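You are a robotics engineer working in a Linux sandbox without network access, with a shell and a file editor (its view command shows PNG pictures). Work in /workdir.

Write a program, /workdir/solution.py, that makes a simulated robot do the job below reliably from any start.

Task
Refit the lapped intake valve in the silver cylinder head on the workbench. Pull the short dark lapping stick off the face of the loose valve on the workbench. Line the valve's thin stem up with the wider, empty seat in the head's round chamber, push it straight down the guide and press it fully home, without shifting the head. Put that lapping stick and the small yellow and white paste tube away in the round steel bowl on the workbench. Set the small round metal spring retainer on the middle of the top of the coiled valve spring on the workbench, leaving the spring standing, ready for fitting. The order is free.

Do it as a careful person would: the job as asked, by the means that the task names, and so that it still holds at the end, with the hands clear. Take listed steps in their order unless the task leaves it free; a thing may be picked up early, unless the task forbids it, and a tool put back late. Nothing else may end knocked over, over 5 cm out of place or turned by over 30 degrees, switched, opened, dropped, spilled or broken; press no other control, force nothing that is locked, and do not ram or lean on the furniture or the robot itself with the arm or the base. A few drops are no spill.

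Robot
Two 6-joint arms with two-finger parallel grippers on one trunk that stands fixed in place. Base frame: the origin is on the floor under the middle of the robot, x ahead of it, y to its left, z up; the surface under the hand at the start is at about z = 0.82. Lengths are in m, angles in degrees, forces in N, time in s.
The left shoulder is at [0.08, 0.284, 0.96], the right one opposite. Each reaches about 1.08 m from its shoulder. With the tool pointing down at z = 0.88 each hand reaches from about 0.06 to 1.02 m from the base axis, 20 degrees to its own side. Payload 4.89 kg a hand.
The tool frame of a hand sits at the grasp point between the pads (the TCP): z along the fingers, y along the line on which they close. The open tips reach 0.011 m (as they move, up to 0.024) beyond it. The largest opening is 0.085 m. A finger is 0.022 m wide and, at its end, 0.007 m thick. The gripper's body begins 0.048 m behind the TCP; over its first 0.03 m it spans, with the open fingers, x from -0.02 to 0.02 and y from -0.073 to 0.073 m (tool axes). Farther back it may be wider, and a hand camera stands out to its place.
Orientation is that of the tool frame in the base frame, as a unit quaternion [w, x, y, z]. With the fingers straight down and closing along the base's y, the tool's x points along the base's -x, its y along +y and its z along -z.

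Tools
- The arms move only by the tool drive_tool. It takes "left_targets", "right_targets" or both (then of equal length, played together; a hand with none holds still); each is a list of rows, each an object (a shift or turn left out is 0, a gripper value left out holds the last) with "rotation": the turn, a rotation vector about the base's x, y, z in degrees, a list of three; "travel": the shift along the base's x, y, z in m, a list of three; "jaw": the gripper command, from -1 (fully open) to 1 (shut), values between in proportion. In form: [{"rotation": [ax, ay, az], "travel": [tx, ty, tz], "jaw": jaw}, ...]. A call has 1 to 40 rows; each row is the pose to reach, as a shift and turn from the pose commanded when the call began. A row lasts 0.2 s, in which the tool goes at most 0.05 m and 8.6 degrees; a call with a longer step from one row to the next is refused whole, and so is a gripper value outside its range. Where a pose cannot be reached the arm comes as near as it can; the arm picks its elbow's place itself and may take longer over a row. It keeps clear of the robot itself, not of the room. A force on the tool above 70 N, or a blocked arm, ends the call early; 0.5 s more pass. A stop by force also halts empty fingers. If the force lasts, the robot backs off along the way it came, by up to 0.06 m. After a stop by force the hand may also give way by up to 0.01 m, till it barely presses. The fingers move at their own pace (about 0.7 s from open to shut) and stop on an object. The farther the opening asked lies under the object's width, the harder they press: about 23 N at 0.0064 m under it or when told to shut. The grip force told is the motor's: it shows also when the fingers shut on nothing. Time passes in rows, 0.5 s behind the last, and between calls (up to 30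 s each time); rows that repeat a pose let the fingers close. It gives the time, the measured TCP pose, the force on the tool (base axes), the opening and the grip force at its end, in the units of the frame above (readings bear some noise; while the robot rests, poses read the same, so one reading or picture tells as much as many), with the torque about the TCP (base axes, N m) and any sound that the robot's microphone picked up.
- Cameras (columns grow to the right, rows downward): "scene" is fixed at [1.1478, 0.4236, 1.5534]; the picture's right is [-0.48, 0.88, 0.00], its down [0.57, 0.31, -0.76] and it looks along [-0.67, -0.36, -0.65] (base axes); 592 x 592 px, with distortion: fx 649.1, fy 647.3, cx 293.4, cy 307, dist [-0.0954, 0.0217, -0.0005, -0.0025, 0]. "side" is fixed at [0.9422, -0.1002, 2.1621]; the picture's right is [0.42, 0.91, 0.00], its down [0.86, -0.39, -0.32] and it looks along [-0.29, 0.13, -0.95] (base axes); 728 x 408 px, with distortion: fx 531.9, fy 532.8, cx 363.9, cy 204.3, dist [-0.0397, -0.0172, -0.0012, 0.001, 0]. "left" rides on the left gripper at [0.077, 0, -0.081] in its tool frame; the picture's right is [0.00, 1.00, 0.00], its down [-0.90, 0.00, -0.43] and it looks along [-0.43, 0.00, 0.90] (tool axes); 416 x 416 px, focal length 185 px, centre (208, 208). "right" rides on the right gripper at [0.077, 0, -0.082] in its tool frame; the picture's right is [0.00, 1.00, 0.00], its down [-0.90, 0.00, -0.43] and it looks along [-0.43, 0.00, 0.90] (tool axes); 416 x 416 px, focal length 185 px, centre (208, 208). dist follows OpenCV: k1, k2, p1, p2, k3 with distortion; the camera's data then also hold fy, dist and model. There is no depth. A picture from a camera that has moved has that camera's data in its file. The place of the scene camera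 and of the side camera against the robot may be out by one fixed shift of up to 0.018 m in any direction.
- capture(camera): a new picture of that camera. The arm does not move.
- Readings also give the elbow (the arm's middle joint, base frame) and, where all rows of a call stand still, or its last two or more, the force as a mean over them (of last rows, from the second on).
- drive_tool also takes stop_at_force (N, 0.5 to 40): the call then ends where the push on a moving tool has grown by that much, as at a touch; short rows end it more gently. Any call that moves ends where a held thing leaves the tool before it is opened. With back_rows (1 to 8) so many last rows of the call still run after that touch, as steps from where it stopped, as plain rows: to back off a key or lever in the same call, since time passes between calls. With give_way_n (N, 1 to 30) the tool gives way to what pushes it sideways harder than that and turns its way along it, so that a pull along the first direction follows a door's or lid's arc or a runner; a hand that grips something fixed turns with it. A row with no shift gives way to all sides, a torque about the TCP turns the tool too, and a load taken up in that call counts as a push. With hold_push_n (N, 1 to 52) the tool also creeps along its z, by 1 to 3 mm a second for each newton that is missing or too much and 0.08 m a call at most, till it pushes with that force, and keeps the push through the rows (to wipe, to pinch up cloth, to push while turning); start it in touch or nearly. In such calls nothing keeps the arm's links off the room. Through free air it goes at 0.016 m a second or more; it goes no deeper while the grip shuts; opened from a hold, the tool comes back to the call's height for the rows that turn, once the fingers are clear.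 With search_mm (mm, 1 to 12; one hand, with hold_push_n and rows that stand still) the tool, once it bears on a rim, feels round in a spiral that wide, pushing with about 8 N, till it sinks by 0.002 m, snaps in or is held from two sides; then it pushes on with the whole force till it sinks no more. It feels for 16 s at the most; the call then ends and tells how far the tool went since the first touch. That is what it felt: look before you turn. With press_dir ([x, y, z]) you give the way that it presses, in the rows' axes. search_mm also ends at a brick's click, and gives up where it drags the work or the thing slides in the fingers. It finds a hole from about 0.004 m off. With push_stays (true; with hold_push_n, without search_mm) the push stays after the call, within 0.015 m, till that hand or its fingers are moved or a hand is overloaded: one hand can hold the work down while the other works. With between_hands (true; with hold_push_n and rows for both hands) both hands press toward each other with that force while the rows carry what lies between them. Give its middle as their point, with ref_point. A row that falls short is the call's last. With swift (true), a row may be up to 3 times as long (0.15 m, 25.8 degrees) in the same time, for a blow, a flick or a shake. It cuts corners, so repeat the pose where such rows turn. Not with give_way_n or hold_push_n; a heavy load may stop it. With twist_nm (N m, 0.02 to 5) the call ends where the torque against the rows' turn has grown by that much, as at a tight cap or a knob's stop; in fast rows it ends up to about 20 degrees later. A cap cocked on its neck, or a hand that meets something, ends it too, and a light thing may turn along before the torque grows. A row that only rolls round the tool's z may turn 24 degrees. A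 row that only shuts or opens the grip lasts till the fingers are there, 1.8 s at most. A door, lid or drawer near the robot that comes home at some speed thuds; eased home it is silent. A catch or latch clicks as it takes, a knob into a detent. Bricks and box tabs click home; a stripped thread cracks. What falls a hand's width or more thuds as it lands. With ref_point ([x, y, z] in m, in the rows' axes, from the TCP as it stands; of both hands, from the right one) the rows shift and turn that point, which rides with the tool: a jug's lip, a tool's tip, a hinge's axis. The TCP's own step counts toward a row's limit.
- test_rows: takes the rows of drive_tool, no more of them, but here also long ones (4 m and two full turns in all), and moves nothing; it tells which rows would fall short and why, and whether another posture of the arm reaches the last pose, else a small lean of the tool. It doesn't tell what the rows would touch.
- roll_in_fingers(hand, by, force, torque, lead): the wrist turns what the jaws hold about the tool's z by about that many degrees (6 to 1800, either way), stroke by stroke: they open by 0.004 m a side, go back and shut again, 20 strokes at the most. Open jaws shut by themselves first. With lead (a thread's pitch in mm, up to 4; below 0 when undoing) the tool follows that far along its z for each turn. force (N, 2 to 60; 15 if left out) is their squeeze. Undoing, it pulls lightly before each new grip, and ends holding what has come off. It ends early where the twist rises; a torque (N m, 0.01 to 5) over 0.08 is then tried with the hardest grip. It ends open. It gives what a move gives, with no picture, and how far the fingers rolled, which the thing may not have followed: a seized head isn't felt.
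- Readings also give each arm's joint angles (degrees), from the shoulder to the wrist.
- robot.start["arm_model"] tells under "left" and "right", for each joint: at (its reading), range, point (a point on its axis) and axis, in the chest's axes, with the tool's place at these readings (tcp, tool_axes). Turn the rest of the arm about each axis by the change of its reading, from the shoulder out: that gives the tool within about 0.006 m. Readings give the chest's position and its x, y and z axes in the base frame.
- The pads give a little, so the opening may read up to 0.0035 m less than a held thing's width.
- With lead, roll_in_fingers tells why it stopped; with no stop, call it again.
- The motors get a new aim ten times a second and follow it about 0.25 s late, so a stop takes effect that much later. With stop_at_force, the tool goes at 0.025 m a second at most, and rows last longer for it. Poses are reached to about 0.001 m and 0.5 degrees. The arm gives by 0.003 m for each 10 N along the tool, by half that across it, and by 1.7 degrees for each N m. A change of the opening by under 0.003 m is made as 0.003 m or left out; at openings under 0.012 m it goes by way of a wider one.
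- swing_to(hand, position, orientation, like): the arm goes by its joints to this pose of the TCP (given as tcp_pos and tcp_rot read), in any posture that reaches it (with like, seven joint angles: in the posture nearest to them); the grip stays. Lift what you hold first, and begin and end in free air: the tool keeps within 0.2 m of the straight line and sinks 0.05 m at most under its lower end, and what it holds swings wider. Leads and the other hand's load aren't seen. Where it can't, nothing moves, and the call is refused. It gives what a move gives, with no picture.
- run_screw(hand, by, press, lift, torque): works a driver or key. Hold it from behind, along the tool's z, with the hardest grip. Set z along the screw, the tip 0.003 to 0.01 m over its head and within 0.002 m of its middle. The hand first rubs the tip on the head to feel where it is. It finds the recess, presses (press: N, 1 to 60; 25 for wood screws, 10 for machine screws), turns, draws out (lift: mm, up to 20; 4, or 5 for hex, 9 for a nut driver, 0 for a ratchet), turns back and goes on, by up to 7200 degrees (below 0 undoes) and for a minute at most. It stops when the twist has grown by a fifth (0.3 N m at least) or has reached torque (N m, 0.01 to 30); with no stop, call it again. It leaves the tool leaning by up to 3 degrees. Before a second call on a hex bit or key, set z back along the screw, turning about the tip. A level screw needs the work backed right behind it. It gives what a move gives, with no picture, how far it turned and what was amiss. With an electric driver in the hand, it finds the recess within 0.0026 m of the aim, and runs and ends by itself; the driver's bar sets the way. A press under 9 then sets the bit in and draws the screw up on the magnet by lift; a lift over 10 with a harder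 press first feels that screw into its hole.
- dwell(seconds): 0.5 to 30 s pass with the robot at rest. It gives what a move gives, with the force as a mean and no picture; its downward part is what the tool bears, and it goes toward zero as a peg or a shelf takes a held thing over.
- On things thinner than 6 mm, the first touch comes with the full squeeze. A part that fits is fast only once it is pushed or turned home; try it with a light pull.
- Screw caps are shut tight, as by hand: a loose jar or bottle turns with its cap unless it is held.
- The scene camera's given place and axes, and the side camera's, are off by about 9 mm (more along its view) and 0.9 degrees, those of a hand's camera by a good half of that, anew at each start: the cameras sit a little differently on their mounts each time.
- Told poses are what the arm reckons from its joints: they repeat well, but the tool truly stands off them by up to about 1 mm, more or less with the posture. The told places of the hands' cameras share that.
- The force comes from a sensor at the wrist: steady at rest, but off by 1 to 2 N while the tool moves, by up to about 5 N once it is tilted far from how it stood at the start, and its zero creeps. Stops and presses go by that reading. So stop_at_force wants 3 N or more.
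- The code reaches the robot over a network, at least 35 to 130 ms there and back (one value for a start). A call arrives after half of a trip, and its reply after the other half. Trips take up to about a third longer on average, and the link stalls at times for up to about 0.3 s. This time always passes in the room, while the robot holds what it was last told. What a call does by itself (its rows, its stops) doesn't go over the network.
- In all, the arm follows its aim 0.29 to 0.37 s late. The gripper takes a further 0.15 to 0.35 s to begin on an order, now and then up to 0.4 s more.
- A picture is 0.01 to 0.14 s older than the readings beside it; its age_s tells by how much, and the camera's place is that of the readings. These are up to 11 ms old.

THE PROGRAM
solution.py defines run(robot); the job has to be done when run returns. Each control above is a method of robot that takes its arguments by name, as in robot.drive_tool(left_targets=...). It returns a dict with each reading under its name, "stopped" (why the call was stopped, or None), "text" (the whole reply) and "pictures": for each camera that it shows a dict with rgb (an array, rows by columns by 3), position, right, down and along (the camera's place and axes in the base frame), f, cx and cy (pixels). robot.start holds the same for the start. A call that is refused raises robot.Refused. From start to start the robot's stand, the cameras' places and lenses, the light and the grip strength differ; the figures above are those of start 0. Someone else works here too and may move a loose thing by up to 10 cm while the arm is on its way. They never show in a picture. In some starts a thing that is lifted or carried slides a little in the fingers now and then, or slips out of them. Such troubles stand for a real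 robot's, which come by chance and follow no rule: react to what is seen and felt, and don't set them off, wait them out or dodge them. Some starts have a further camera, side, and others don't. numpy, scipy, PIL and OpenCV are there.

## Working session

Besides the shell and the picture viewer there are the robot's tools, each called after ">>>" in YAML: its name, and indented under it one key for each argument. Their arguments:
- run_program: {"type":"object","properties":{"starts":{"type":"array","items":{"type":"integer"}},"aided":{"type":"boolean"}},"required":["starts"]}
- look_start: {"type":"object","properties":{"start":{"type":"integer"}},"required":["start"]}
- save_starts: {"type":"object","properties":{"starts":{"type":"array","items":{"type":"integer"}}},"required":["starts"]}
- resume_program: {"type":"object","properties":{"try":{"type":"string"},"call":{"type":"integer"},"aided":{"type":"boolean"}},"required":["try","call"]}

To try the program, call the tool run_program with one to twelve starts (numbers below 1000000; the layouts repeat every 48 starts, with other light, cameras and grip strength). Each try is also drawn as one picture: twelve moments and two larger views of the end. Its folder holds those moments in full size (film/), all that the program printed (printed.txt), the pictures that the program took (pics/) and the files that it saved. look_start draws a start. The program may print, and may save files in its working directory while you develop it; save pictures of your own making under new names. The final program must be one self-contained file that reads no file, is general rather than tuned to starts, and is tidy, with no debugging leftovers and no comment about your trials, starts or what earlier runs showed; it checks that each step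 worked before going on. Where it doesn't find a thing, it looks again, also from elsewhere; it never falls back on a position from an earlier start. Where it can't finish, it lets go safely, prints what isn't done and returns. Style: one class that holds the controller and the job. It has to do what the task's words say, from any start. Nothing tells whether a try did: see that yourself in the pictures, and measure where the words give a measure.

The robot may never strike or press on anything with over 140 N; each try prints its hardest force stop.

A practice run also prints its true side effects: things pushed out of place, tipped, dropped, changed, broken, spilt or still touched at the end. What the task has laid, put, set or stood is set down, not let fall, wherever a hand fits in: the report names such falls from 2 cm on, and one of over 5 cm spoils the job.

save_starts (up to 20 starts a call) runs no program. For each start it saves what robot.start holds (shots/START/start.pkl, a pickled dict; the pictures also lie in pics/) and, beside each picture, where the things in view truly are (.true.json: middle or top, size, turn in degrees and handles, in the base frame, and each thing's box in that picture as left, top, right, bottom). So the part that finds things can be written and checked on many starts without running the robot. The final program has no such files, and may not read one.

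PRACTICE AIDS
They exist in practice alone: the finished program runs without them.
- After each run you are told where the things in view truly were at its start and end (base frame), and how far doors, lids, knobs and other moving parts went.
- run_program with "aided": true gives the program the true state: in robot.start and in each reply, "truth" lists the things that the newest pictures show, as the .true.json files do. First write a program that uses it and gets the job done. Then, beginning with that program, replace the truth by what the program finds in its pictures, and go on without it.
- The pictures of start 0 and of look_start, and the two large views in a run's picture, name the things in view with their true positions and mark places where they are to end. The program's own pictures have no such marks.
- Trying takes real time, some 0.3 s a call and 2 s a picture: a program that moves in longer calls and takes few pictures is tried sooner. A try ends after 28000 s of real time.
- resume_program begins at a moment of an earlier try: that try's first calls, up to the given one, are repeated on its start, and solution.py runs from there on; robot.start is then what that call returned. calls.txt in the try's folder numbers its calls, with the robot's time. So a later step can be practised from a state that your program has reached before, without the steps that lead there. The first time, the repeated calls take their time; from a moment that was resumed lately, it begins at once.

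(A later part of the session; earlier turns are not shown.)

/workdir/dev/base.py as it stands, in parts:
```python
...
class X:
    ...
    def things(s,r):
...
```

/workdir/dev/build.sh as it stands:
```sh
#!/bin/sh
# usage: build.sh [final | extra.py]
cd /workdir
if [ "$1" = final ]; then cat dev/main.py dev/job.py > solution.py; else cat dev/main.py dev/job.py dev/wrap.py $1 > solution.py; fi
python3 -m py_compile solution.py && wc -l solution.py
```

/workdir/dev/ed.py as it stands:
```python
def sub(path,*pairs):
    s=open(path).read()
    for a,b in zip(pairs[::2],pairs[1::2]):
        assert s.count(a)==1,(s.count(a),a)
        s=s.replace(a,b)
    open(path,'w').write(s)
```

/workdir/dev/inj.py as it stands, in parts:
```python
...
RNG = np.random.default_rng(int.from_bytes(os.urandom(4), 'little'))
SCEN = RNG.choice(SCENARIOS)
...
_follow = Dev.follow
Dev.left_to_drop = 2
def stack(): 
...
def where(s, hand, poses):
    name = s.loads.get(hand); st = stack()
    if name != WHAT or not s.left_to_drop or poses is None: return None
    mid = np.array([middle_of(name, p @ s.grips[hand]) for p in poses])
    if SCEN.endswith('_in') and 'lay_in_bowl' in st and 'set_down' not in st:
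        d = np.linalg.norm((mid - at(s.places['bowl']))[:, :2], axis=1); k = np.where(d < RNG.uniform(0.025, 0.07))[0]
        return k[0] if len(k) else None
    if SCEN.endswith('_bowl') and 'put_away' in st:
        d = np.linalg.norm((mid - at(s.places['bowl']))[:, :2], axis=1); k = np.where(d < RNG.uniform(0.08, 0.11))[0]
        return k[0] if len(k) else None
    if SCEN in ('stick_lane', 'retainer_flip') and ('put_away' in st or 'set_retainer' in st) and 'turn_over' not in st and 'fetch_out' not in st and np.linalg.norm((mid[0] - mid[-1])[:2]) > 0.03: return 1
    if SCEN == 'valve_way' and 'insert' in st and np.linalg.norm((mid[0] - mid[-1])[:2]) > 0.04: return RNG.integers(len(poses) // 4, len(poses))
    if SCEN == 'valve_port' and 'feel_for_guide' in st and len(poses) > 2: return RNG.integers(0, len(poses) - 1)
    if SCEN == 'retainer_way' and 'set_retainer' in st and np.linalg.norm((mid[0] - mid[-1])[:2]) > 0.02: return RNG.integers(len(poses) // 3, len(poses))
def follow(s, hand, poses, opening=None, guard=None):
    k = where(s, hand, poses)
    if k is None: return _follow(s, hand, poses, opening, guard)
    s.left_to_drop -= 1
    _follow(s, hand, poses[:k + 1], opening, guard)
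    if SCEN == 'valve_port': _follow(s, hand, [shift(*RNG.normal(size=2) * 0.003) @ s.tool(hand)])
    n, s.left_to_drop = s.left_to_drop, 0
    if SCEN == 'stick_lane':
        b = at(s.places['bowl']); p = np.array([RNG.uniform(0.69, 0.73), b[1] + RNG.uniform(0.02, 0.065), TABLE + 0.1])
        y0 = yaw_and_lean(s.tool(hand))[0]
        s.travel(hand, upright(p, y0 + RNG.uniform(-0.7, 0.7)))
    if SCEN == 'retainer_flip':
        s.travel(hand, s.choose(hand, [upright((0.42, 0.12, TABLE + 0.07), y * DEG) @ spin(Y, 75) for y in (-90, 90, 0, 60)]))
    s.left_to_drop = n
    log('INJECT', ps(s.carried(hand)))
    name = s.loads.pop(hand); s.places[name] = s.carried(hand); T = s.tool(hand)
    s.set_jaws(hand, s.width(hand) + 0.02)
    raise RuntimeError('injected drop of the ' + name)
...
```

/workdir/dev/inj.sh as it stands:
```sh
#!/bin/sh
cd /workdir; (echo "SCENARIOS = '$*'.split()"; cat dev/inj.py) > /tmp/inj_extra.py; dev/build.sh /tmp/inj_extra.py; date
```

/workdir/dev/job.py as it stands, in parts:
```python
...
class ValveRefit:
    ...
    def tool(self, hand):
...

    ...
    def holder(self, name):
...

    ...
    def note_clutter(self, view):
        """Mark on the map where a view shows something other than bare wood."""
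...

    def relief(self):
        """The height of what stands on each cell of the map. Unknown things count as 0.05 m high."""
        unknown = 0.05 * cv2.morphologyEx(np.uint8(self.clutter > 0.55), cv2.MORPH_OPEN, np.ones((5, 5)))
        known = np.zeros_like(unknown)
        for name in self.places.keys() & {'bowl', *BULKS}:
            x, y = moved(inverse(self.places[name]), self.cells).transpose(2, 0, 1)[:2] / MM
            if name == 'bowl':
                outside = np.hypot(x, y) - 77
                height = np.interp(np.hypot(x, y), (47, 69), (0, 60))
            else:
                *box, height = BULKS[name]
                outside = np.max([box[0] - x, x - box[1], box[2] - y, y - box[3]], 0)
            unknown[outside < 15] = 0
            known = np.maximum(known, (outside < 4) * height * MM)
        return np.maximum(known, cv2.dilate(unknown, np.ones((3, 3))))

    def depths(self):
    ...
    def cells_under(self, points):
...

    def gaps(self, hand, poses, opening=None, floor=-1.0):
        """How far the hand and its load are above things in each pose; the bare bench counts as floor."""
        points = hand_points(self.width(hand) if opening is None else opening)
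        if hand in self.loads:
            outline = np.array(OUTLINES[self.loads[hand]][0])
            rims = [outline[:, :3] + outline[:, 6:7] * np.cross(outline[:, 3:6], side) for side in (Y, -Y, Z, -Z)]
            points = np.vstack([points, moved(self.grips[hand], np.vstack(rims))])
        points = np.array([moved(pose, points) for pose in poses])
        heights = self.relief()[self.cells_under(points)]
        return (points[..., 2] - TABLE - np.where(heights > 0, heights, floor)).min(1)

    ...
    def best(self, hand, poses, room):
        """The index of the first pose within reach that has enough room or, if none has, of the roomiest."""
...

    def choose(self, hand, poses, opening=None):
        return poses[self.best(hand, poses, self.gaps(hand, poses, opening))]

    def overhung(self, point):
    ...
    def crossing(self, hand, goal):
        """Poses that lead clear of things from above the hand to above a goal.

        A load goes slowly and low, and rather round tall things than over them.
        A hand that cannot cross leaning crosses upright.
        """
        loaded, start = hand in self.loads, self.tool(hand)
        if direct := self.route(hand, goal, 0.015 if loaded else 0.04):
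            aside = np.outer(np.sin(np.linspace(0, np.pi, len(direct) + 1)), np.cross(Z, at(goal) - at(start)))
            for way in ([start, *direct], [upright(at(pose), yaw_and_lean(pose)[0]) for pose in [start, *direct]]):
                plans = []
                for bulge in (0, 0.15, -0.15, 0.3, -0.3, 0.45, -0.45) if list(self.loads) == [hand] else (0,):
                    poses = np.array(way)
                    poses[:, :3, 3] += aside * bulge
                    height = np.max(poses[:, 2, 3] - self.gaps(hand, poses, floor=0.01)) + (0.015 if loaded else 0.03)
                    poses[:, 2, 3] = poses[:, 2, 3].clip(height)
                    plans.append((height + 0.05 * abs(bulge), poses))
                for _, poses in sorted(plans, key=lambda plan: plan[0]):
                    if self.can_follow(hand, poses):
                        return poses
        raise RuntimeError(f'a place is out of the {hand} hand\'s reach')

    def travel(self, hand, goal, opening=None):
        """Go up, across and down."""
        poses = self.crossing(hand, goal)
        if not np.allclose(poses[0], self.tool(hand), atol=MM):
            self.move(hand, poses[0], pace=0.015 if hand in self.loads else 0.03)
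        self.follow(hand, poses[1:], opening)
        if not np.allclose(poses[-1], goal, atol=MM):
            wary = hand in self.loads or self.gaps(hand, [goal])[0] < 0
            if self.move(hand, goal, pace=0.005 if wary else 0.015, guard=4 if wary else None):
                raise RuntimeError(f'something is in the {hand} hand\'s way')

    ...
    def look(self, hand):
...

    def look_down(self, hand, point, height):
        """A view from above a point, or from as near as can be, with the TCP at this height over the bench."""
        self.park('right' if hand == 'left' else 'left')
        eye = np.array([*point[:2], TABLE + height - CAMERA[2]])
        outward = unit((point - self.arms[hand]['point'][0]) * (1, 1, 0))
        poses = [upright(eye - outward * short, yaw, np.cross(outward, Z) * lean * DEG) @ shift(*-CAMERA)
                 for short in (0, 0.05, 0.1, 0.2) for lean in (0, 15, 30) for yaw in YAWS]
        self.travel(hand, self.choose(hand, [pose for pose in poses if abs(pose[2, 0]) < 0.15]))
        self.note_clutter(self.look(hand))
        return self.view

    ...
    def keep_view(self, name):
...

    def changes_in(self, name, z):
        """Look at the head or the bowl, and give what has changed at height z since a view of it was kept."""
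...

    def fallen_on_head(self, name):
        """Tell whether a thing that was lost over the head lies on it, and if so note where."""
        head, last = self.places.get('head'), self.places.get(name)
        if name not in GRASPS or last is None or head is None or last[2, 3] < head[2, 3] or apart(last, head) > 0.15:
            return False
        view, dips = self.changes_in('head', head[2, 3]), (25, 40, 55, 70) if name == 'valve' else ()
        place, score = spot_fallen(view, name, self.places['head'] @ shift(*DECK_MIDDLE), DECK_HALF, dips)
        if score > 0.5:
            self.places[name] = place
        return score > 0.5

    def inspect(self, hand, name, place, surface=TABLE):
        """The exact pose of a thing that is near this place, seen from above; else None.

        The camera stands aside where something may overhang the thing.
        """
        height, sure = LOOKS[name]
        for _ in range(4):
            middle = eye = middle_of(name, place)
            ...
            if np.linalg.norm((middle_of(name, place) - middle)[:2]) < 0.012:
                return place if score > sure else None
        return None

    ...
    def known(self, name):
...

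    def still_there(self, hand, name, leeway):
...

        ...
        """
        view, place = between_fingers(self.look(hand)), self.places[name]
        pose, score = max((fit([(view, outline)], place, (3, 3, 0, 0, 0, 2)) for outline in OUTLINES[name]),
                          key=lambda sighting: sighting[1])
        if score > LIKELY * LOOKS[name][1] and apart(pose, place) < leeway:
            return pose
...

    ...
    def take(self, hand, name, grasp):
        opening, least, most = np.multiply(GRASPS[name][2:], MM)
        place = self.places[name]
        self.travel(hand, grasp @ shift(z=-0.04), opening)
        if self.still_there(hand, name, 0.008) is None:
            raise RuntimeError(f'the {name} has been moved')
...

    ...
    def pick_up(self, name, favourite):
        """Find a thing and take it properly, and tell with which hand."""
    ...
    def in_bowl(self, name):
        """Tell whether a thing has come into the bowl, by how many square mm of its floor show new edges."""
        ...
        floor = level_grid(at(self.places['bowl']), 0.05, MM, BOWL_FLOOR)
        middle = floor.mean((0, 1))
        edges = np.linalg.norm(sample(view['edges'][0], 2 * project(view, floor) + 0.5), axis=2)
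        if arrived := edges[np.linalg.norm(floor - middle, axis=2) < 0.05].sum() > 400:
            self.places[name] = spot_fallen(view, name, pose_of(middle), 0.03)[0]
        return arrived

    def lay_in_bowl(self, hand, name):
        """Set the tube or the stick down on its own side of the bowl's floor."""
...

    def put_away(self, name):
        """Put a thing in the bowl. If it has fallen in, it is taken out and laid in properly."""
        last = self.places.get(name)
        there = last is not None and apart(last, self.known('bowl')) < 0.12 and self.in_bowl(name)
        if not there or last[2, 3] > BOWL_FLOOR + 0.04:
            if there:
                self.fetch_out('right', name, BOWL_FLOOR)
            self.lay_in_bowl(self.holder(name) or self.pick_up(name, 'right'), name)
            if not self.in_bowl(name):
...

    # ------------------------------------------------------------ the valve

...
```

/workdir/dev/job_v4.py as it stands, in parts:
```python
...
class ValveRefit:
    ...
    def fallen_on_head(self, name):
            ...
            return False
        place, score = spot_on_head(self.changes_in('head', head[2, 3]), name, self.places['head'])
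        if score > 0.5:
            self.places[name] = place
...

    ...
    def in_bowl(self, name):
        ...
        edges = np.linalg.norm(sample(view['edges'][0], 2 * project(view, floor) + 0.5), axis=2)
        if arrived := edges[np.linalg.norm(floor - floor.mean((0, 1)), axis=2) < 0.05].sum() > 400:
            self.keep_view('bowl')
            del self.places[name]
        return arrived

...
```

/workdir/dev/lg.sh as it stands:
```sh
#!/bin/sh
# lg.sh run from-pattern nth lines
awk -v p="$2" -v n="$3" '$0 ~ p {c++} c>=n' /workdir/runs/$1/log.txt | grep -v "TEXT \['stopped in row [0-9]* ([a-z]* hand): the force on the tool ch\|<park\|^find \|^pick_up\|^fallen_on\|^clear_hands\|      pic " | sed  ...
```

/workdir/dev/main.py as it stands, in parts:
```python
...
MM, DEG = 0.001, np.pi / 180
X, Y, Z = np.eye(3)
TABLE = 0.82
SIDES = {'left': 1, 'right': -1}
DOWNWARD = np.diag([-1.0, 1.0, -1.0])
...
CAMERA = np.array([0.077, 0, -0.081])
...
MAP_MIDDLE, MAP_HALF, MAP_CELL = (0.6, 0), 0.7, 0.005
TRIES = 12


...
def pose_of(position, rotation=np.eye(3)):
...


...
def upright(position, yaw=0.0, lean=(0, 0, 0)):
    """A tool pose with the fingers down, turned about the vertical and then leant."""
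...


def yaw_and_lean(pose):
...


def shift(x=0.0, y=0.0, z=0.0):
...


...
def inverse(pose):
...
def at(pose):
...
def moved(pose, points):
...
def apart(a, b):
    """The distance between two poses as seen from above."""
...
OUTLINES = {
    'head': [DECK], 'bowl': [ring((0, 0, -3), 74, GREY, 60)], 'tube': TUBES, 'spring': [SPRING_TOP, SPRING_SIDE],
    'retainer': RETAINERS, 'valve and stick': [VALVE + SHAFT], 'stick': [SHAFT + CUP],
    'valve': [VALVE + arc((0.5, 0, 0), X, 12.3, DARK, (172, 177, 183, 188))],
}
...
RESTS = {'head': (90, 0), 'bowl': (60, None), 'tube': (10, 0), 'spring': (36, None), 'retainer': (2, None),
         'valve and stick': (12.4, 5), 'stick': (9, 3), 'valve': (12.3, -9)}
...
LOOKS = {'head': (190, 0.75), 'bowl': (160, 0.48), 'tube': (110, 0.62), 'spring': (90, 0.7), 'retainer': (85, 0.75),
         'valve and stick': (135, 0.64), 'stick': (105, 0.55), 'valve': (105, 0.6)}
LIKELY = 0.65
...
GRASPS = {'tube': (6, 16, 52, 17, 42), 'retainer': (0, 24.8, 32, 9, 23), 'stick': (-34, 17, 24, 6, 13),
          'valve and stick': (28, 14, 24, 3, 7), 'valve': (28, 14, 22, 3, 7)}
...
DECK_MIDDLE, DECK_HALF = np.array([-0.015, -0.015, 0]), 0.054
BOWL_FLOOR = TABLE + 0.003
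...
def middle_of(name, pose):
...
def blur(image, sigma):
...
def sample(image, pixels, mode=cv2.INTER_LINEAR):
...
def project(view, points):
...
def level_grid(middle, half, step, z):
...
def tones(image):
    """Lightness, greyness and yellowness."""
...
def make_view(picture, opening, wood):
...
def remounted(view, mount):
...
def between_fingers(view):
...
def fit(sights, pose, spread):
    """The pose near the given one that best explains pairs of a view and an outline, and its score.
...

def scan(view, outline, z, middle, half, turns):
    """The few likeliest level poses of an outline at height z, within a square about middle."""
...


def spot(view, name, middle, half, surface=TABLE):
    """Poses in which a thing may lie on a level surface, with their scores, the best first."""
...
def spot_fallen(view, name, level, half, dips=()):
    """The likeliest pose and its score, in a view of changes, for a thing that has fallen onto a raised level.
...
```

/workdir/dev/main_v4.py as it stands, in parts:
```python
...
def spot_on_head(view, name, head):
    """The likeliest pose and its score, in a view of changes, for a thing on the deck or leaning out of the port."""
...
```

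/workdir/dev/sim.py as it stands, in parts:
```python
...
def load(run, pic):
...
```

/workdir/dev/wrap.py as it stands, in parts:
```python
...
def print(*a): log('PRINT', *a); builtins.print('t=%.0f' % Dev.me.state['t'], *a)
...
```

```bash
cd /workdir; dev/lg.sh 019_start4 '^take right tube' 1 48; echo; grep -n "^[a-z]\|INJECT\|PRINT\|MOVED valve paste" runs/019_start2/log.txt | grep -v "find\|fallen\|clear_h" | cut -c1-110 | tail -32
```

```text
take right tube
 #80 t=196 R [ 603.6 -320.8 950. ] yaw 0 lean 0 F [0.2, -0.4, -0.5] w 85.1 travel<take
 #81 t=198 R [ 524. -320.6 949.6] yaw -0 lean 0 F [0.4, 0.1, 0.1] w 52.5 travel<take
 #82 t=200 R [ 523.4 -320.7 886. ] yaw -0 lean 0 F [0.5, 0.1, 0.2] w 52.5 travel<take
 fit <genexpr> 0.59 d [5.1 0.1 0. ] rot [ 0. 0. -0.1]
 fit <genexpr> 0.28 d [2.2 2.7 0. ] rot [0. 0. 1.1]
 #85 t=204 R [ 523.8 -321.1 846. ] yaw -0 lean 0 F [0.5, -0.2, 0.5] w 52.5 take<g
 #86 jaws right 0.0 -> 30.4 F [0.2, -0.3, 0.4]
 #87 t=209 R [ 523.7 -320.9 918. ] yaw -0 lean 0 F [0.2, 0.1, -0.6] w 30.4 travel<lay_in_bowl
 TEXT ['heard: thud', 'stopped in row 10 (right hand): the held thing left the tool; the commanded pose is now the measured one']
PRINT Trouble: the tube slipped out of the right hand.
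 #89 t=213 R [ 699.3 -302.4 958.5] yaw 9 lean 0 F [0.4, -0.1, -0.3] w 0.0 back_off<attempt
put_away tube
 -> False
 #91 t=220 R [ 778.9 -303.5 930.1] yaw 0 lean 0 F [0.3, 0.1, -0.1] w 0.0 travel<look_down
 MOVED valve paste tube [0.529, -0.32, 0.829] -> [0.666, -0.303, 0.835] 172.0 103
 spot tube 26 0.57 [ 666.9 -303.2 830. ] yaw -168 | 0.41 [ 694.4 -360.9 830. ] yaw -121
 #94 t=225 R [ 741.2 -303.2 930.2] yaw -0 lean 0 F [0.3, 0.0, -0.3] w 0.0 travel<look_down
 spot tube 27 0.56 [ 666.9 -303.1 830. ] yaw -168 | 0.43 [ 691.4 -370.3 830. ] yaw 80
 #97 t=229 R [ 782. -301.7 1039.7] yaw -0 lean 0 F [-0.1, 0.1, -0.4] w 0.0 travel<look_down
 spot tube 28 0.63 [ 667.9 -302.9 830. ] yaw -168 | 0.48 [ 831.9 -450.8 830. ] yaw 100
 #100 t=233 R [ 741.6 -303.5 929.4] yaw 0 lean 0 F [0.1, 0.0, 0.3] w 0.0 travel<look_down
 spot tube 29 0.57 [ 666.9 -303.2 830. ] yaw -169 | 0.42 [ 692.8 -367.9 830. ] yaw 78
 TEXT ['stops so far: 1, the hardest at 70 N', 'stopped in row 6 (right hand): the force on the tool passed its limit at 70 N (the readings are from a
PRINT Trouble: stopped in row 6 (right hand): the force on the tool passed its limit at 70 N (the readings are from after the stop); the commanded pos
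 TEXT ['stops so far: 1, the hardest at 70 N']
 #104 t=238 R [ 866.8 -410.6 972. ] yaw 0 lean 0 F [0.7, -0.2, -1.1] w 0.0 back_off<attempt
 TEXT ['stops so far: 1, the hardest at 70 N']
put_away tube
 -> False
 TEXT ['stops so far: 1, the hardest at 70 N']
 #106 t=246 R [ 778.9 -302.4 930.7] yaw 0 lean 0 F [-0.1, -0.2, -0.2] w 0.0 travel<look_down
 TEXT ['stops so far: 1, the hardest at 70 N']
 MOVED oil can [0.87, -0.45, 0.913] -> [0.885, -0.464, 0.913] 78.0 0
 spot tube 30 0.57 [ 667.1 -303.1 830. ] yaw -168 | 0.38 [ 701. -344.7 830. ] yaw 78
 TEXT ['stops so far: 1, the hardest at 70 N']
 #109 t=249 R [ 740.8 -303.7 929.9] yaw -0 lean 0 F [-0.2, 0.1, -0.3] w 0.0 travel<look_down
 TEXT ['stops so far: 1, the hardest at 70 N']
 spot tube 31 0.57 [ 666.9 -303.4 830. ] yaw -168 | 0.44 [ 691.8 -369.9 830. ] yaw 79
 TEXT ['stops so far: 1, the hardest at 70 N']
 #112 t=253 R [ 781.8 -301.7 1040.4] yaw 0 lean 0 F [0.2, 0.0, -0.4] w 0.0 travel<look_down
 TEXT ['stops so far: 1, the hardest at 70 N']
 spot tube 32 0.62 [ 667.2 -303.2 830. ] yaw -168 | 0.49 [ 637.1 -210.7 830. ] yaw 26
 TEXT ['stops so far: 1, the hardest at 70 N']
 #115 t=258 R [ 741.2 -304.2 929.9] yaw 0 lean 0 F [0.2, -0.2, 0.2] w 0.0 travel<look_down
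 TEXT ['stops so far: 1, the hardest at 70 N']
 spot tube 33 0.56 [ 666.8 -303.1 830. ] yaw -169 | 0.42 [ 690.7 -371.4 830. ] yaw 80
 TEXT ['stops so far: 1, the hardest at 70 N']

1:scenario tube_in
2:calibrate left
13:calibrate right
82:put_away tube
83:pick_up tube right
93:take right tube
104:INJECT [827.6  -0.1 905.3] yaw -152
106:PRINT Trouble: injected drop of the tube.
110:put_away tube
111:in_bowl tube
114:      MOVED valve paste tube [0.529, -0.27, 0.829] -> [0.844, 0.012, 0.833] 121.0 90
120:fetch_out right tube
126:lay_aside right
134:pick_up tube right
140:      MOVED valve paste tube [0.844, 0.012, 0.833] -> [0.48, 0.058, 0.829] 11.0 87
144:take right tube
153:INJECT [801.5  23.4 901.3] yaw -153
155:PRINT Trouble: injected drop of the tube.
160:put_away tube
161:in_bowl tube
164:      MOVED valve paste tube [0.48, 0.058, 0.829] -> [0.839, 0.013, 0.833] 67.0 87
170:fetch_out right tube
176:lay_aside right
184:pick_up tube right
189:      MOVED valve paste tube [0.839, 0.013, 0.833] -> [0.479, 0.06, 0.829] 11.0 87
193:take right tube
202:      MOVED valve paste tube [0.479, 0.06, 0.829] -> [0.827, 0.023, 0.906] 52.0 88
205:set_down right
211:in_bowl tube
215:      MOVED valve paste tube [0.827, 0.023, 0.906] -> [0.827, 0.023, 0.833] 40.0 87
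223:PRINT All is done.
224:cpu 97.5180835 MB 237.008
```

```bash
cd /workdir && python3 dev/mont.py runs/019_start4 1.2 3 026 027 028 2>&1 | tail -2; for s in 0 1 3 5 6 7; do echo == $s; dev/lg.sh 019_start$s 'INJECT' 1 24 | grep "INJECT\|MOVED v\|MOVED l\|fetch_out\|PRINT" | cut -c1-130 | head -8; done
```

```text
== 0
INJECT [815.5 93.9 908. ] yaw 60
PRINT Trouble: injected drop of the stick.
 MOVED lapping stick [0.574, 0.154, 0.852] -> [0.808, 0.073, 0.832] 143.0 92
 MOVED valve paste tube [0.827, 0.07, 0.833] -> [0.83, 0.069, 0.833] 52.0 87
fetch_out right stick
PRINT Trouble: a place is out of the right hand's reach.
== 1
INJECT [741.6 -41.2 904.9] yaw -164
PRINT Trouble: injected drop of the stick.
 MOVED lapping stick [0.554, 0.054, 0.853] -> [0.784, -0.045, 0.855] -11.0 148
fetch_out right stick
 #155 t=341 R [793.9 -37.1 934.2] yaw -147 lean 15 F [0.5, 0.1, -0.3] w 22.4 travel<fetch_out
 #156 t=342 R [792.5 -36.5 888.4] yaw -147 lean 15 F [0.0, 0.3, -0.1] w 22.4 travel<fetch_out
 #157 t=345 R [798.9 -33. 866.5] yaw -147 lean 15 F [-0.4, 0.4, 0.5] w 22.4 TOUCH fetch_out<g
 #158 t=346 R [792.9 -36.6 888.1] yaw -147 lean 15 F [-0.2, 0.1, -0.1] w 22.4 fetch_out<g
== 3
INJECT [824.3 28.4 904.3] yaw -150
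PRINT Trouble: injected drop of the tube.
 MOVED valve paste tube [0.529, -0.22, 0.829] -> [0.829, 0.075, 0.833] -16.0 87
fetch_out right tube
 #98 t=241 R [813.7 82.7 931.1] yaw 154 lean 15 F [0.9, -0.5, 0.8] w 44.3 travel<fetch_out
 #99 t=242 R [813.8 82.8 887.8] yaw 154 lean 15 F [1.2, 0.0, 0.5] w 44.3 travel<fetch_out
 #100 t=245 R [821.1 79.2 859.9] yaw 154 lean 15 F [0.8, -0.4, 1.4] w 44.3 TOUCH fetch_out<g
 #101 t=246 R [812.9 82.4 887.5] yaw 154 lean 15 F [1.0, 0.1, 0.2] w 44.3 fetch_out<g
== 5
INJECT [825.4 -19.6 901.9] yaw -153
PRINT Trouble: injected drop of the tube.
 MOVED valve paste tube [0.529, -0.27, 0.829] -> [0.837, 0.029, 0.833] -24.0 87
fetch_out right tube
PRINT Trouble: a place is out of the right hand's reach.
PRINT All is done.
== 6
INJECT [822.7 8.7 904.1] yaw -152
PRINT Trouble: injected drop of the tube.
 MOVED valve paste tube [0.529, -0.22, 0.829] -> [0.832, 0.076, 0.833] -161.0 87
fetch_out right tube
 #98 t=239 R [807.5 71.2 934.2] yaw -170 lean 30 F [-1.0, -0.5, 1.8] w 45.2 travel<fetch_out
 #99 t=240 R [808.3 71.6 884.1] yaw -170 lean 30 F [-0.8, -0.3, 2.2] w 45.2 travel<fetch_out
 #100 t=243 R [819.5 74.2 864.4] yaw -170 lean 30 F [-0.4, -1.1, 2.6] w 44.8 TOUCH fetch_out<g
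 #101 t=244 R [807.7 70.9 883.3] yaw -170 lean 30 F [-0.2, -0.7, 1.6] w 45.2 fetch_out<g
== 7
INJECT [826.7 -68.8 902.1] yaw -156
PRINT Trouble: injected drop of the tube.
 MOVED valve paste tube [0.529, -0.32, 0.829] -> [0.838, -0.025, 0.834] -98.0 90
fetch_out right tube
 #97 t=237 R [818.4 -21.6 931.8] yaw 175 lean 30 F [0.4, 0.0, -2.9] w 51.2 travel<fetch_out
 #98 t=238 R [818.6 -21.7 884.1] yaw 175 lean 30 F [0.8, 0.2, -2.3] w 50.8 travel<fetch_out
 #99 t=241 R [830.5 -22.9 863.8] yaw 175 lean 30 F [0.2, 0.0, -2.4] w 50.8 TOUCH fetch_out<g
 #100 t=243 R [818.6 -22.4 883.6] yaw 175 lean 30 F [0.6, 0.0, -2.6] w 51.2 fetch_out<g
```

View /workdir/pics/a.png

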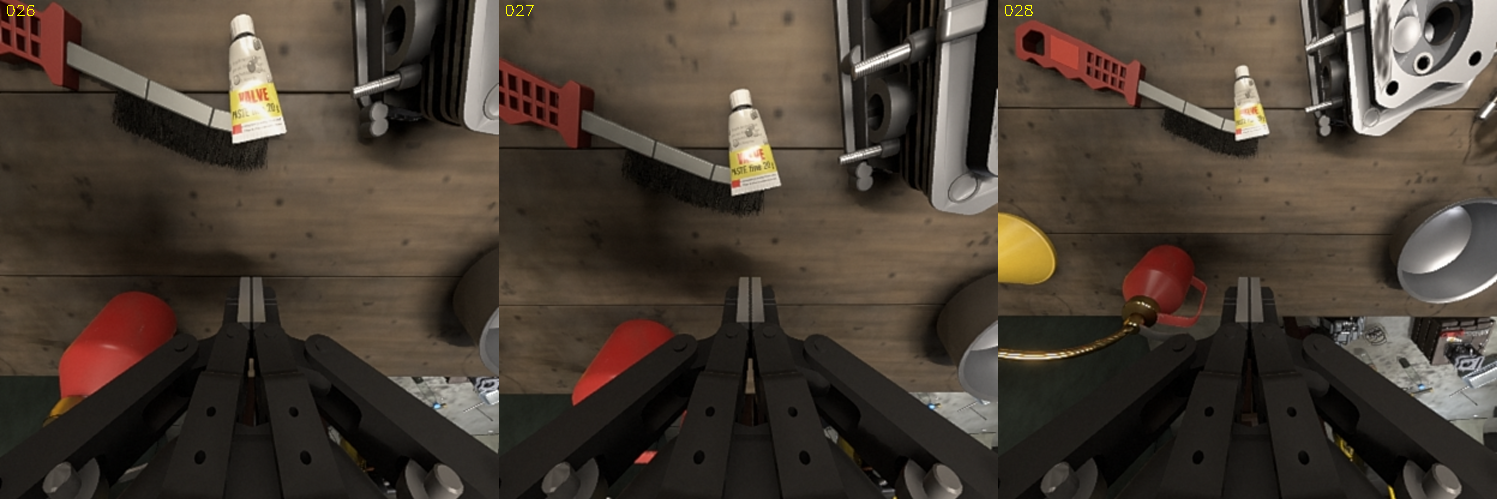

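```bash
cd /workdir && cp dev/job.py dev/job_v5_relay.py && cp dev/main_v4.py dev/main.py && cd dev && python3 - <<'E'
from ed import sub
sub('main.py',"""TABLE = 0.82
""","""TABLE, BOWL_FLOOR = 0.82, 0.823
""")
s=open('job.py').read()
a=s.index("    def put_away(self, name):"); b=s.index("    # ------------------------------------------------------------ the valve")
s=s[:a]+'''    def put_away(self, name):
        if name in self.places and apart(self.places[name], self.known('bowl')) < 0.12 and self.in_bowl(name):
            return
        self.lay_in_bowl(self.holder(name) or self.pick_up(name, 'right'), name)
        if not self.in_bowl(name):
            raise RuntimeError(f'the {name} is not seen in the bowl')

'''+s[b:]
open('job.py','w').write(s)
sub('job.py',
"""        middle = floor.mean((0, 1))
""","",
"""        if arrived := edges[np.linalg.norm(floor - middle, axis=2) < 0.05].sum() > 400:
            self.places[name] = spot_fallen(view, name, pose_of(middle), 0.03)[0]
""",
"""        if arrived := edges[np.linalg.norm(floor - floor.mean((0, 1)), axis=2) < 0.05].sum() > 400:
            self.keep_view('bowl')
            del self.places[name]
""",
"""        view, dips = self.changes_in('head', head[2, 3]), (25, 40, 55, 70) if name == 'valve' else ()
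        place, score = spot_fallen(view, name, self.places['head'] @ shift(*DECK_MIDDLE), DECK_HALF, dips)
""",
"""        place, score = spot_on_head(self.changes_in('head', head[2, 3]), name, self.places['head'])
""")
E
cd .. && cat > dev/t31.py <<'E'
exec(open('/workdir/dev/sim.py').read())
import glob
cells=level_grid(MAP_MIDDLE,MAP_HALF,MAP_CELL,TABLE); LV=np.array([0.05,0.07,0.09,0.12,0.15])
out=[]
for r in ('019_start4','019_start0','017_start41'):
    s,p=load(r,'023'); s.clutter=np.full(cells.shape[:2],0.5); empty=np.zeros((len(LV),*cells.shape[:2]),bool)
    for n in range(9,24):
        p=pickle.load(open(f'runs/{r}/{n:03d}.pkl','rb')); v=remounted(make_view(p,p['state'][p['cam']+'_width'],p['wood']),p['mount'])
        s.note_clutter(v)
        light,grey,yellow=tones(blur(v['image'],1.5))
        wood=cv2.erode(np.float32((light>0.4)&(np.abs(grey)<0.13)&(np.abs(yellow)<0.14))*v['free'],np.ones((5,5)))
        for k,h in enumerate(LV): empty[k]|=sample(wood,project(v,cells+h*Z))>0.99
    s.places={k:v for k,v in p['places'].items()}
    rel=s.relief(); H=np.where(empty.any(0),LV[empty.argmax(0)],0.2)
    H=np.where(np.isclose(rel,0.05),H,rel)
    im=cv2.applyColorMap(np.uint8(H/0.2*255),cv2.COLORMAP_JET); im[rel==0]=(255,255,255); im[(rel==0)&(s.clutter==0.5)]=(200,200,200)
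    im=cv2.resize(im[55:235,10:270],None,fx=2,fy=2,interpolation=cv2.INTER_NEAREST)
    for t in p['truth'].values():
        if 'centre' in t: cv2.circle(im,(int(((t['centre'][1]+0.7)/0.005-10)*2),int(((t['centre'][0]+0.1)/0.005-55)*2)),3,(0,0,0),-1)
    out.append(im)
cv2.imwrite('pics/a.png',np.hstack(out))
E
python3 dev/t31.py
```

```text
(no output)
```

View /workdir/pics/a.png

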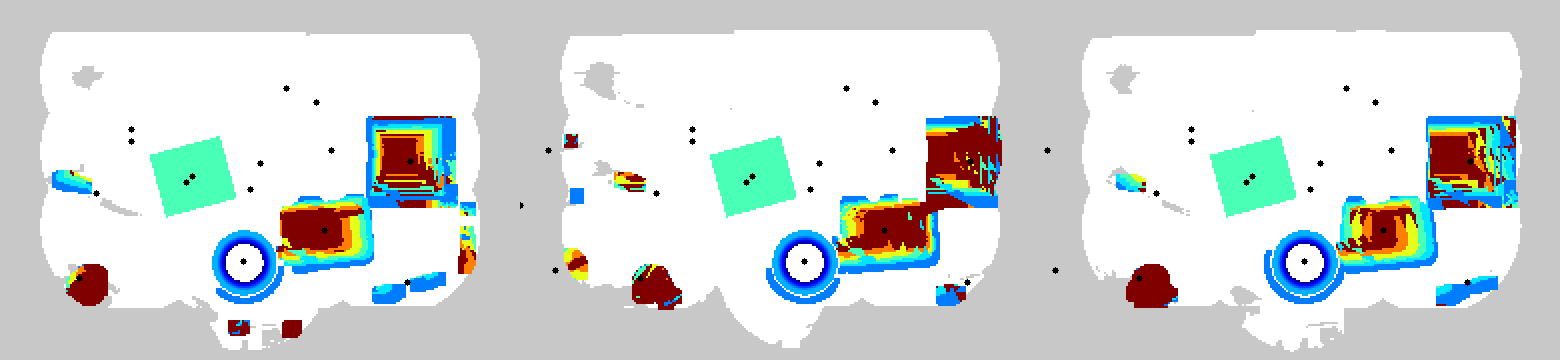

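```bash
cd /workdir && cat > dev/t32.py <<'E'
exec(open('/workdir/dev/sim.py').read())
import glob,re,sys,collections
TN={'tube':'valve paste tube','stick':'lapping stick','valve':'intake valve','retainer':'spring retainer','valve and stick':'intake valve'}
def V(f):
    p=pickle.load(open(f,'rb')); v=remounted(make_view(p,p['state'][p['cam']+'_width'],p['wood']),p['mount']); return v,p
def tilted(v,name,pose):
    return max((fit([(v,o)],pose,(2,2,4,8,8,2)) for o in OUTLINES[name]),key=lambda s:s[1])
res=collections.defaultdict(list)
fs=[]
for r in sys.argv[1:]:
    for f in sorted(glob.glob(f'runs/{r}/0*.pkl'))[8:60]:
        p=pickle.load(open(f,'rb'))
        if 0.95<p['position'][2]<1.05 and p['along'][2]<-0.85 and 'mount' in p and p['cam'] not in p['loads']: fs.append((r,f,tuple(np.round(np.array(p['position'])/0.02))))
seen=set()
for r,f,k in fs:
    if (r,k) in seen: continue
    seen.add((r,k)); v,p=V(f)
    for name in TN:
        sp=spot(v,name,at(v['pose']),0.08)
        if not sp or sp[0][1]<LIKELY*LOOKS[name][1]: continue
        pose,s=sp[0]; T=p['truth'].get(TN[name]); d=np.linalg.norm((middle_of(name,pose)[:2]-T['centre'][:2])) if T else 9
        true=d<(0.04 if name=='valve and stick' else 0.02) or (name=='stick' and d<0.04)
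        res[name,true].append((round(float(s),2),round(float(tilted(v,name,pose)[1]),2),f[5:-4]))
for k in sorted(res):
    x=sorted(res[k],key=lambda a:a[1]*(1 if k[1] else -1)); print(k,len(x),' '.join('%.2f>%.2f %s'%a for a in x[:4]))
E
(timeout 560 python3 dev/t32.py 019_start4 016_start23 016_start27 017_start42 > /tmp/o1.txt &  timeout 560 python3 dev/t32.py 016_start20 016_start22 016_start24 017_start39 016_start21 > /tmp/o2.txt; wait); cat /tmp/o1.txt; echo; cat /tmp/o2.txt
```

```text
('retainer', False) 4 0.51>0.60 019_start4/046 0.51>0.59 017_start42/026 0.51>0.54 017_start42/032 0.49>0.53 016_start23/024
('stick', np.False_) 16 0.47>0.47 016_start23/049 0.36>0.44 019_start4/029 0.38>0.44 019_start4/046 0.41>0.44 016_start23/052
('stick', np.True_) 3 0.80>0.87 016_start23/024 0.82>0.88 019_start4/052 0.86>0.92 017_start42/035
('tube', False) 3 0.42>0.45 019_start4/035 0.41>0.45 019_start4/045 0.43>0.44 019_start4/050
('tube', np.True_) 23 0.42>0.45 016_start27/030 0.46>0.51 016_start27/025 0.46>0.55 017_start42/029 0.46>0.56 017_start42/025
('valve', False) 12 0.51>0.52 019_start4/052 0.47>0.50 016_start23/050 0.42>0.49 019_start4/046 0.45>0.48 019_start4/027
('valve', np.True_) 3 0.65>0.74 016_start23/024 0.66>0.75 017_start42/035 0.80>0.87 017_start42/050
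('valve and stick', np.True_) 4 0.43>0.44 017_start42/050 0.85>0.86 016_start23/024 0.87>0.88 019_start4/052 0.90>0.91 017_start42/035

('retainer', False) 3 1.09>1.13 016_start21/041 0.51>0.71 016_start24/029 0.49>0.53 016_start24/024
('retainer', np.True_) 15 0.63>0.75 016_start21/040 0.65>0.82 016_start21/057 0.57>0.84 017_start39/060 0.79>0.87 017_start39/058
('stick', np.False_) 5 0.42>0.44 017_start39/028 0.36>0.43 017_start39/027 0.38>0.40 017_start39/026 0.38>0.39 016_start22/036
('stick', np.True_) 19 0.37>0.40 016_start24/037 0.38>0.42 016_start24/034 0.51>0.57 016_start24/029 0.60>0.62 016_start22/034
('tube', np.True_) 14 0.41>0.43 016_start20/025 0.73>0.74 017_start39/028 0.77>0.86 016_start20/037 0.73>0.90 016_start20/027
('valve', False) 12 0.52>0.73 016_start24/024 0.55>0.71 017_start39/031 0.47>0.57 016_start22/033 0.43>0.56 016_start22/032
('valve', np.True_) 7 0.41>0.46 017_start39/043 0.46>0.47 017_start39/032 0.44>0.53 016_start24/029 0.48>0.54 016_start24/034
('valve and stick', False) 4 0.45>0.46 016_start22/030 0.42>0.45 016_start22/029 0.45>0.45 016_start24/030 0.42>0.44 016_start22/033
('valve and stick', np.True_) 3 0.88>0.89 017_start39/031 0.90>0.90 016_start22/024 0.89>0.91 016_start24/024
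```

```bash
cd /workdir && python3 - <<'E'
src=open('dev/t32.py').read().split("res=collections")[0]; exec(src)
for f in ('019_start4/026','019_start4/027','017_start42/025','017_start42/026','017_start42/029','017_start42/030'):
    v,p=V(f'runs/{f}.pkl'); T=p['truth']['valve paste tube']
    pose,s=spot(v,'tube',np.array(T['centre']),0.07)[0]; q,s2=tilted(v,'tube',pose); d=inverse(pose)@q
    print(f,np.round(p['position'],3)*1e3,T['centre'],T['tilt'],'%.2f > %.2f'%(s,s2),at(d)*1e3,Rotation.from_matrix(d[:3,:3]).as_rotvec()/DEG)
E
grep -n "spot tube" runs/017_start42/log.txt | cut -c1-100
```

```text
019_start4/026 [ 702. -303. 1011.] [0.666, -0.303, 0.835] 103 0.57 > 0.72 [-2.6  0.9  9.4] [-3.7  8.4 -1.3]
019_start4/027 [ 664. -303. 1010.] [0.666, -0.303, 0.835] 103 0.56 > 0.75 [-0.8  0.2  9.4] [ 5.8 10.9 -0.9]
017_start42/025 [ 448. -269.  967.] [0.529, -0.27, 0.829] 87 0.46 > 0.56 [2.8 0.2 1.6] [  0.8 -17.   -0.8]
017_start42/026 [ 528. -269. 1010.] [0.578, -0.282, 0.829] 87 0.80 > 0.84 [-0.6 -0.   0.8] [ 2.3 -7.7 -0.5]
017_start42/029 [ 444. -314.  966.] [0.526, -0.312, 0.829] 87 0.46 > 0.55 [2.5 0.1 1. ] [ -0.2 -17.3  -0. ]
017_start42/030 [ 703. -284. 1011.] [0.751, -0.28, 0.829] 87 0.83 > 0.85 [-0.3  0.4  2. ] [-1.3 -6.1  1.1]
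27:      spot tube 10 0.79 [ 530.9 -270.9  830. ] yaw 177 | 0.39 [ 652.9 -394.3  830. ] yaw 77
88:      spot tube 24 0.86 [ 530.3 -270.   830. ] yaw 179 | 0.35 [ 549.1 -267.7  830. ] yaw 6
112:      spot tube 26 0.80 [ 578.2 -282.3  830. ] yaw -180 | 0.36 [ 595.5 -279.2  830. ] yaw 18
115:      spot tube 27 0.86 [ 579.5 -282.7  830. ] yaw 180 | 0.34 [ 598.7 -283.6  830. ] yaw -1
130:      spot tube 28 0.87 [ 526.8 -312.8  830. ] yaw -180 | 0.36 [ 545.1 -309.9  830. ] yaw 7
153:      spot tube 30 0.83 [ 750.9 -281.1  830. ] yaw 134 | 0.38 [ 765.3 -293.4  830. ] yaw -41
156:      spot tube 31 0.87 [ 751.8 -281.1  830. ] yaw 135 | 0.35 [ 706.7 -269.8  830. ] yaw -98
```

```bash
cd /workdir/dev && python3 - <<'E'
from ed import sub
sub('main.py',
"""TRIES = 12
""",
"""# The height that things of unknown height are taken to have: when reaching past them, and to be safe.
LOW, TALL = 0.05, 0.2
TRIES = 12
""")
sub('job.py',
'''    def relief(self):
        """The height of what stands on each cell of the map. Unknown things count as 0.05 m high."""
        unknown = 0.05 * cv2.morphologyEx(np.uint8(self.clutter > 0.55), cv2.MORPH_OPEN, np.ones((5, 5)))
        known = np.zeros_like(unknown)
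''',
'''    def relief(self, assumed=LOW):
        """The height of what stands on each cell of the map, with an assumed one for unknown things."""
        unknown, known = np.uint8(self.clutter > 0.55), np.zeros_like(self.clutter)
''',
"""        return np.maximum(known, cv2.dilate(unknown, np.ones((3, 3))))
""",
"""        unknown = cv2.dilate(cv2.erode(unknown, np.ones((5, 5))), np.ones((7, 7)))
        return np.maximum(known, unknown * assumed)
""",
"def gaps(self, hand, poses, opening=None, floor=-1.0):","def gaps(self, hand, poses, opening=None, floor=-1.0, assumed=LOW):",
"        heights = self.relief()[self.cells_under(points)]","        heights = self.relief(assumed)[self.cells_under(points)]",
"""    def choose(self, hand, poses, opening=None):
        return poses[self.best(hand, poses, self.gaps(hand, poses, opening))]
""",
"""    def choose(self, hand, poses, opening=None, assumed=LOW):
        return poses[self.best(hand, poses, self.gaps(hand, poses, opening, assumed=assumed))]
""",
"""        A load goes slowly and low, and rather round tall things than over them.
        A hand that cannot cross leaning crosses upright.
""",
"""        A load goes slowly and low, and rather round tall things than over them. An empty hand goes
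        high over unknown things if it can. A hand that cannot cross leaning crosses upright.
""",
"""            for way in ([start, *direct], [upright(at(pose), yaw_and_lean(pose)[0]) for pose in [start, *direct]]):
""",
"""            ways = [start, *direct], [upright(at(pose), yaw_and_lean(pose)[0]) for pose in [start, *direct]]
            for assumed, way in itertools.product([LOW] if loaded else [TALL, LOW], ways):
""",
"""                    height = np.max(poses[:, 2, 3] - self.gaps(hand, poses, floor=0.01)) + (0.015 if loaded else 0.03)
""",
"""                    gaps = self.gaps(hand, poses, floor=0.01, assumed=assumed)
                    height = np.max(poses[:, 2, 3] - gaps) + (0.015 if loaded else 0.03)
""",
"self.gaps(hand, [goal])[0] < 0","self.gaps(hand, [goal], assumed=TALL)[0] < 0",
"[pose for pose in poses if abs(pose[2, 0]) < 0.15]))","[pose for pose in poses if abs(pose[2, 0]) < 0.15], assumed=TALL))",
"""        The camera stands aside where something may overhang the thing.
""",
"""        The camera stands aside where something may overhang the thing. A long thing may lie propped up.
""",
"""                return place if score > sure else None
""",
"""                if score <= sure and name in GRASPS and RESTS[name][1] is not None:
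                    propped, score = refit(view, name, place, (2, 2, 4, 8, 8, 2))
                    place = shift(z=max(propped[2, 3] - place[2, 3], 0) / 2) @ place
                return place if score > sure else None
""",
"""        view, place = between_fingers(self.look(hand)), self.places[name]
        pose, score = max((fit([(view, outline)], place, (3, 3, 0, 0, 0, 2)) for outline in OUTLINES[name]),
                          key=lambda sighting: sighting[1])
""",
"""        place = self.places[name]
        pose, score = refit(between_fingers(self.look(hand)), name, place, (3, 3, 0, 0, 0, 2))
""")
sub('main.py',
"""def scan(view""",
'''def refit(view, name, pose, spread):
    """The best fit of any of a thing's outlines."""
    return max((fit([(view, outline)], pose, spread) for outline in OUTLINES[name]), key=lambda sighting: sighting[1])


def scan(view''')
sub('inj.py',
"""    if SCEN.endswith('_bowl') and""",
"""    if SCEN == 'tube_brush' and 'lay_in_bowl' in st and 'set_down' not in st and len(poses) > 12: return 1
    if SCEN.endswith('_bowl') and""",
"""    if SCEN == 'retainer_flip':
""",
"""    if SCEN == 'tube_brush':
        dy = s.places['head'][1, 3] + 0.058
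        p = np.array([RNG.uniform(0.66, 0.71), dy + RNG.uniform(-0.25, -0.2), TABLE + 0.1]) if RNG.uniform() < 0.75 else np.array([0.77, dy - 0.28, TABLE + 0.1])
        s.travel(hand, upright(p, yaw_and_lean(s.tool(hand))[0] + RNG.uniform(-0.3, 0.3)))
    if SCEN == 'retainer_flip':
""","Dev.left_to_drop = 2","Dev.left_to_drop = 3")
E
cd .. && cat > dev/t33.py <<'E'
exec(open('/workdir/dev/sim.py').read())
import glob,time
for r,pic in (('019_start4','029'),('017_start42','030'),('019_start0','024')):
    s,p=load(r,pic); s.loads={}; s.park=lambda h:None; s.look=lambda h:None; s.note_clutter=lambda v:None
    def travel(hand,goal,opening=None):
        c=s.crossing(hand,goal); y,l=yaw_and_lean(goal)
        print('   goal',at(goal)*1e3,'yaw %.0f lean %.0f'%(y/DEG,np.linalg.norm(l)/DEG),'eye',moved(goal,CAMERA)*1e3,'cross z %.0f'%(c[0][2,3]*1e3),'gap %.0f'%(1e3*s.gaps(hand,[goal],assumed=TALL)[0]))
    s.travel=travel; dy=s.places['head'][1,3]+0.058; print(r,dy)
    for hand,pt,h in (('right',(0.832,dy-0.35),0.11),('right',(0.87,dy-0.35),0.11),('right',(0.77,dy-0.28),0.11),('right',(0.667,dy-0.2),0.11),('right',(0.83,dy+0.06),0.16),('right',(0.624,dy-0.058),0.19),('right',(0.74,-0.33),0.24),('left',(0.55,dy+0.28),0.09),('left',(0.615,dy+0.09),0.135),('left',(0.74,0.33),0.24),('left',(0.55,0.33),0.17)):
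        s.look_down(hand,np.array([*pt,TABLE]),h)
E
python3 dev/t33.py
```

```text
019_start4 -0.10055718618191264
   goal [ 782.  -371.6  930. ] yaw 90 lean 0 eye [ 782.  -448.6 1011. ] cross z 930 gap 1086
   goal [ 820.  -525.7  930. ] yaw -90 lean 0 eye [ 820.  -448.7 1011. ] cross z 1000 gap 50
   goal [ 836.7 -342.1  930. ] yaw 30 lean 0 eye [ 770.  -380.6 1011. ] cross z 930 gap 1086
   goal [ 744.  -300.6  930. ] yaw 0 lean 0 eye [ 667.  -300.6 1011. ] cross z 930 gap 240
   goal [ 868.5 -107.2  980. ] yaw -60 lean 0 eye [ 830.   -40.6 1061. ] cross z 934 gap 77
   goal [ 701.  -158.6 1010. ] yaw 0 lean 0 eye [ 624.  -158.6 1091. ] cross z 964 gap 76
   goal [ 817. -330. 1060.] yaw 0 lean 0 eye [ 740. -330. 1141.] cross z 930 gap 260
   goal [588.5 112.8 910. ] yaw -60 lean 0 eye [550.  179.4 991. ] cross z 1150 gap 1080
   goal [681.7  27.9 955. ] yaw 30 lean 0 eye [ 615.   -10.6 1036. ] cross z 1150 gap 20
   goal [ 817.  330. 1060.] yaw 0 lean 0 eye [ 740.  330. 1141.] cross z 1150 gap 30
   goal [413.1 281.4 990. ] yaw -120 lean 0 eye [ 451.6  348.1 1071. ] cross z 1150 gap 40
017_start42 -0.04966585430787566
   goal [ 782. -324.  930.] yaw 90 lean 0 eye [ 782. -401. 1011.] cross z 930 gap 130
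   goal [ 808.5 -468.9  930. ] yaw -60 lean 0 eye [ 770.  -402.2 1011. ] cross z 1000 gap 1086
   goal [ 808.5 -263.   930. ] yaw 60 lean 0 eye [ 770.  -329.7 1011. ] cross z 930 gap 1086
   goal [ 744.  -249.7  930. ] yaw 0 lean 0 eye [ 667.  -249.7 1011. ] cross z 930 gap 240
   goal [830.  -66.7 980. ] yaw -90 lean 0 eye [ 830.    10.3 1061. ] cross z 934 gap 88
   goal [ 701.  -107.7 1010. ] yaw 0 lean 0 eye [ 624.  -107.7 1091. ] cross z 964 gap 76
   goal [ 817. -330. 1060.] yaw 0 lean 0 eye [ 740. -330. 1141.] cross z 1020 gap 70
   goal [588.5 163.7 910. ] yaw -60 lean 0 eye [550.  230.3 991. ] cross z 1150 gap 272
   goal [681.7  78.8 955. ] yaw 30 lean 0 eye [ 615.    40.3 1036. ] cross z 1150 gap 20
   goal [ 817.  330. 1060.] yaw 0 lean 0 eye [ 740.  330. 1141.] cross z 1150 gap 30
   goal [550. 253. 990.] yaw -90 lean 0 eye [ 550.  330. 1071.] cross z 1150 gap 40
019_start0 0.0003655483901966669
   goal [ 782.2 -431.2  930. ] yaw -90 lean 0 eye [ 782.2 -354.2 1011. ] cross z 1060 gap 130
   goal [ 770.4 -435.3  930. ] yaw -90 lean 0 eye [ 770.4 -358.3 1011. ] cross z 1060 gap 130
   goal [ 808.5 -213.   930. ] yaw 60 lean 0 eye [ 770.  -279.6 1011. ] cross z 935 gap 1100
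   goal [ 744.  -199.6  930. ] yaw 0 lean 0 eye [ 667.  -199.6 1011. ] cross z 935 gap 240
   goal [791.5  -6.3 980. ] yaw -120 lean 0 eye [ 830.    60.4 1061. ] cross z 950 gap 90
   goal [ 701.   -57.6 1010. ] yaw 0 lean 0 eye [ 624.   -57.6 1091. ] cross z 950 gap 90
   goal [ 817. -330. 1060.] yaw 0 lean 0 eye [ 740. -330. 1141.] cross z 1020 gap 70
   goal [627.  280.4 910. ] yaw 0 lean 0 eye [550.  280.4 991. ] cross z 1150 gap 30
   goal [681.7  51.9 955. ] yaw -30 lean 0 eye [ 615.    90.4 1036. ] cross z 1150 gap 35
   goal [ 817.  330. 1060.] yaw 0 lean 0 eye [ 740.  330. 1141.] cross z 1150 gap 30
   goal [588.5 263.3 990. ] yaw -60 lean 0 eye [ 550.  330. 1071.] cross z 1150 gap 217
```

```bash
cd /workdir/dev && python3 - <<'E'
from ed import sub
sub('job.py',
"""        self.travel(hand, self.choose(hand, [pose for pose in poses if abs(pose[2, 0]) < 0.15], assumed=TALL))
""",
"""        poses = [pose for pose in poses if abs(pose[2, 0]) < 0.15]
        self.travel(hand, self.choose(hand, poses, assumed=TALL if height < 0.15 else LOW))
""")
E
cd .. && dev/inj.sh tube_brush tube_brush tube_brush tube_bowl
```

```text
1423 solution.py
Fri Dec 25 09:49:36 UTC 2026
```

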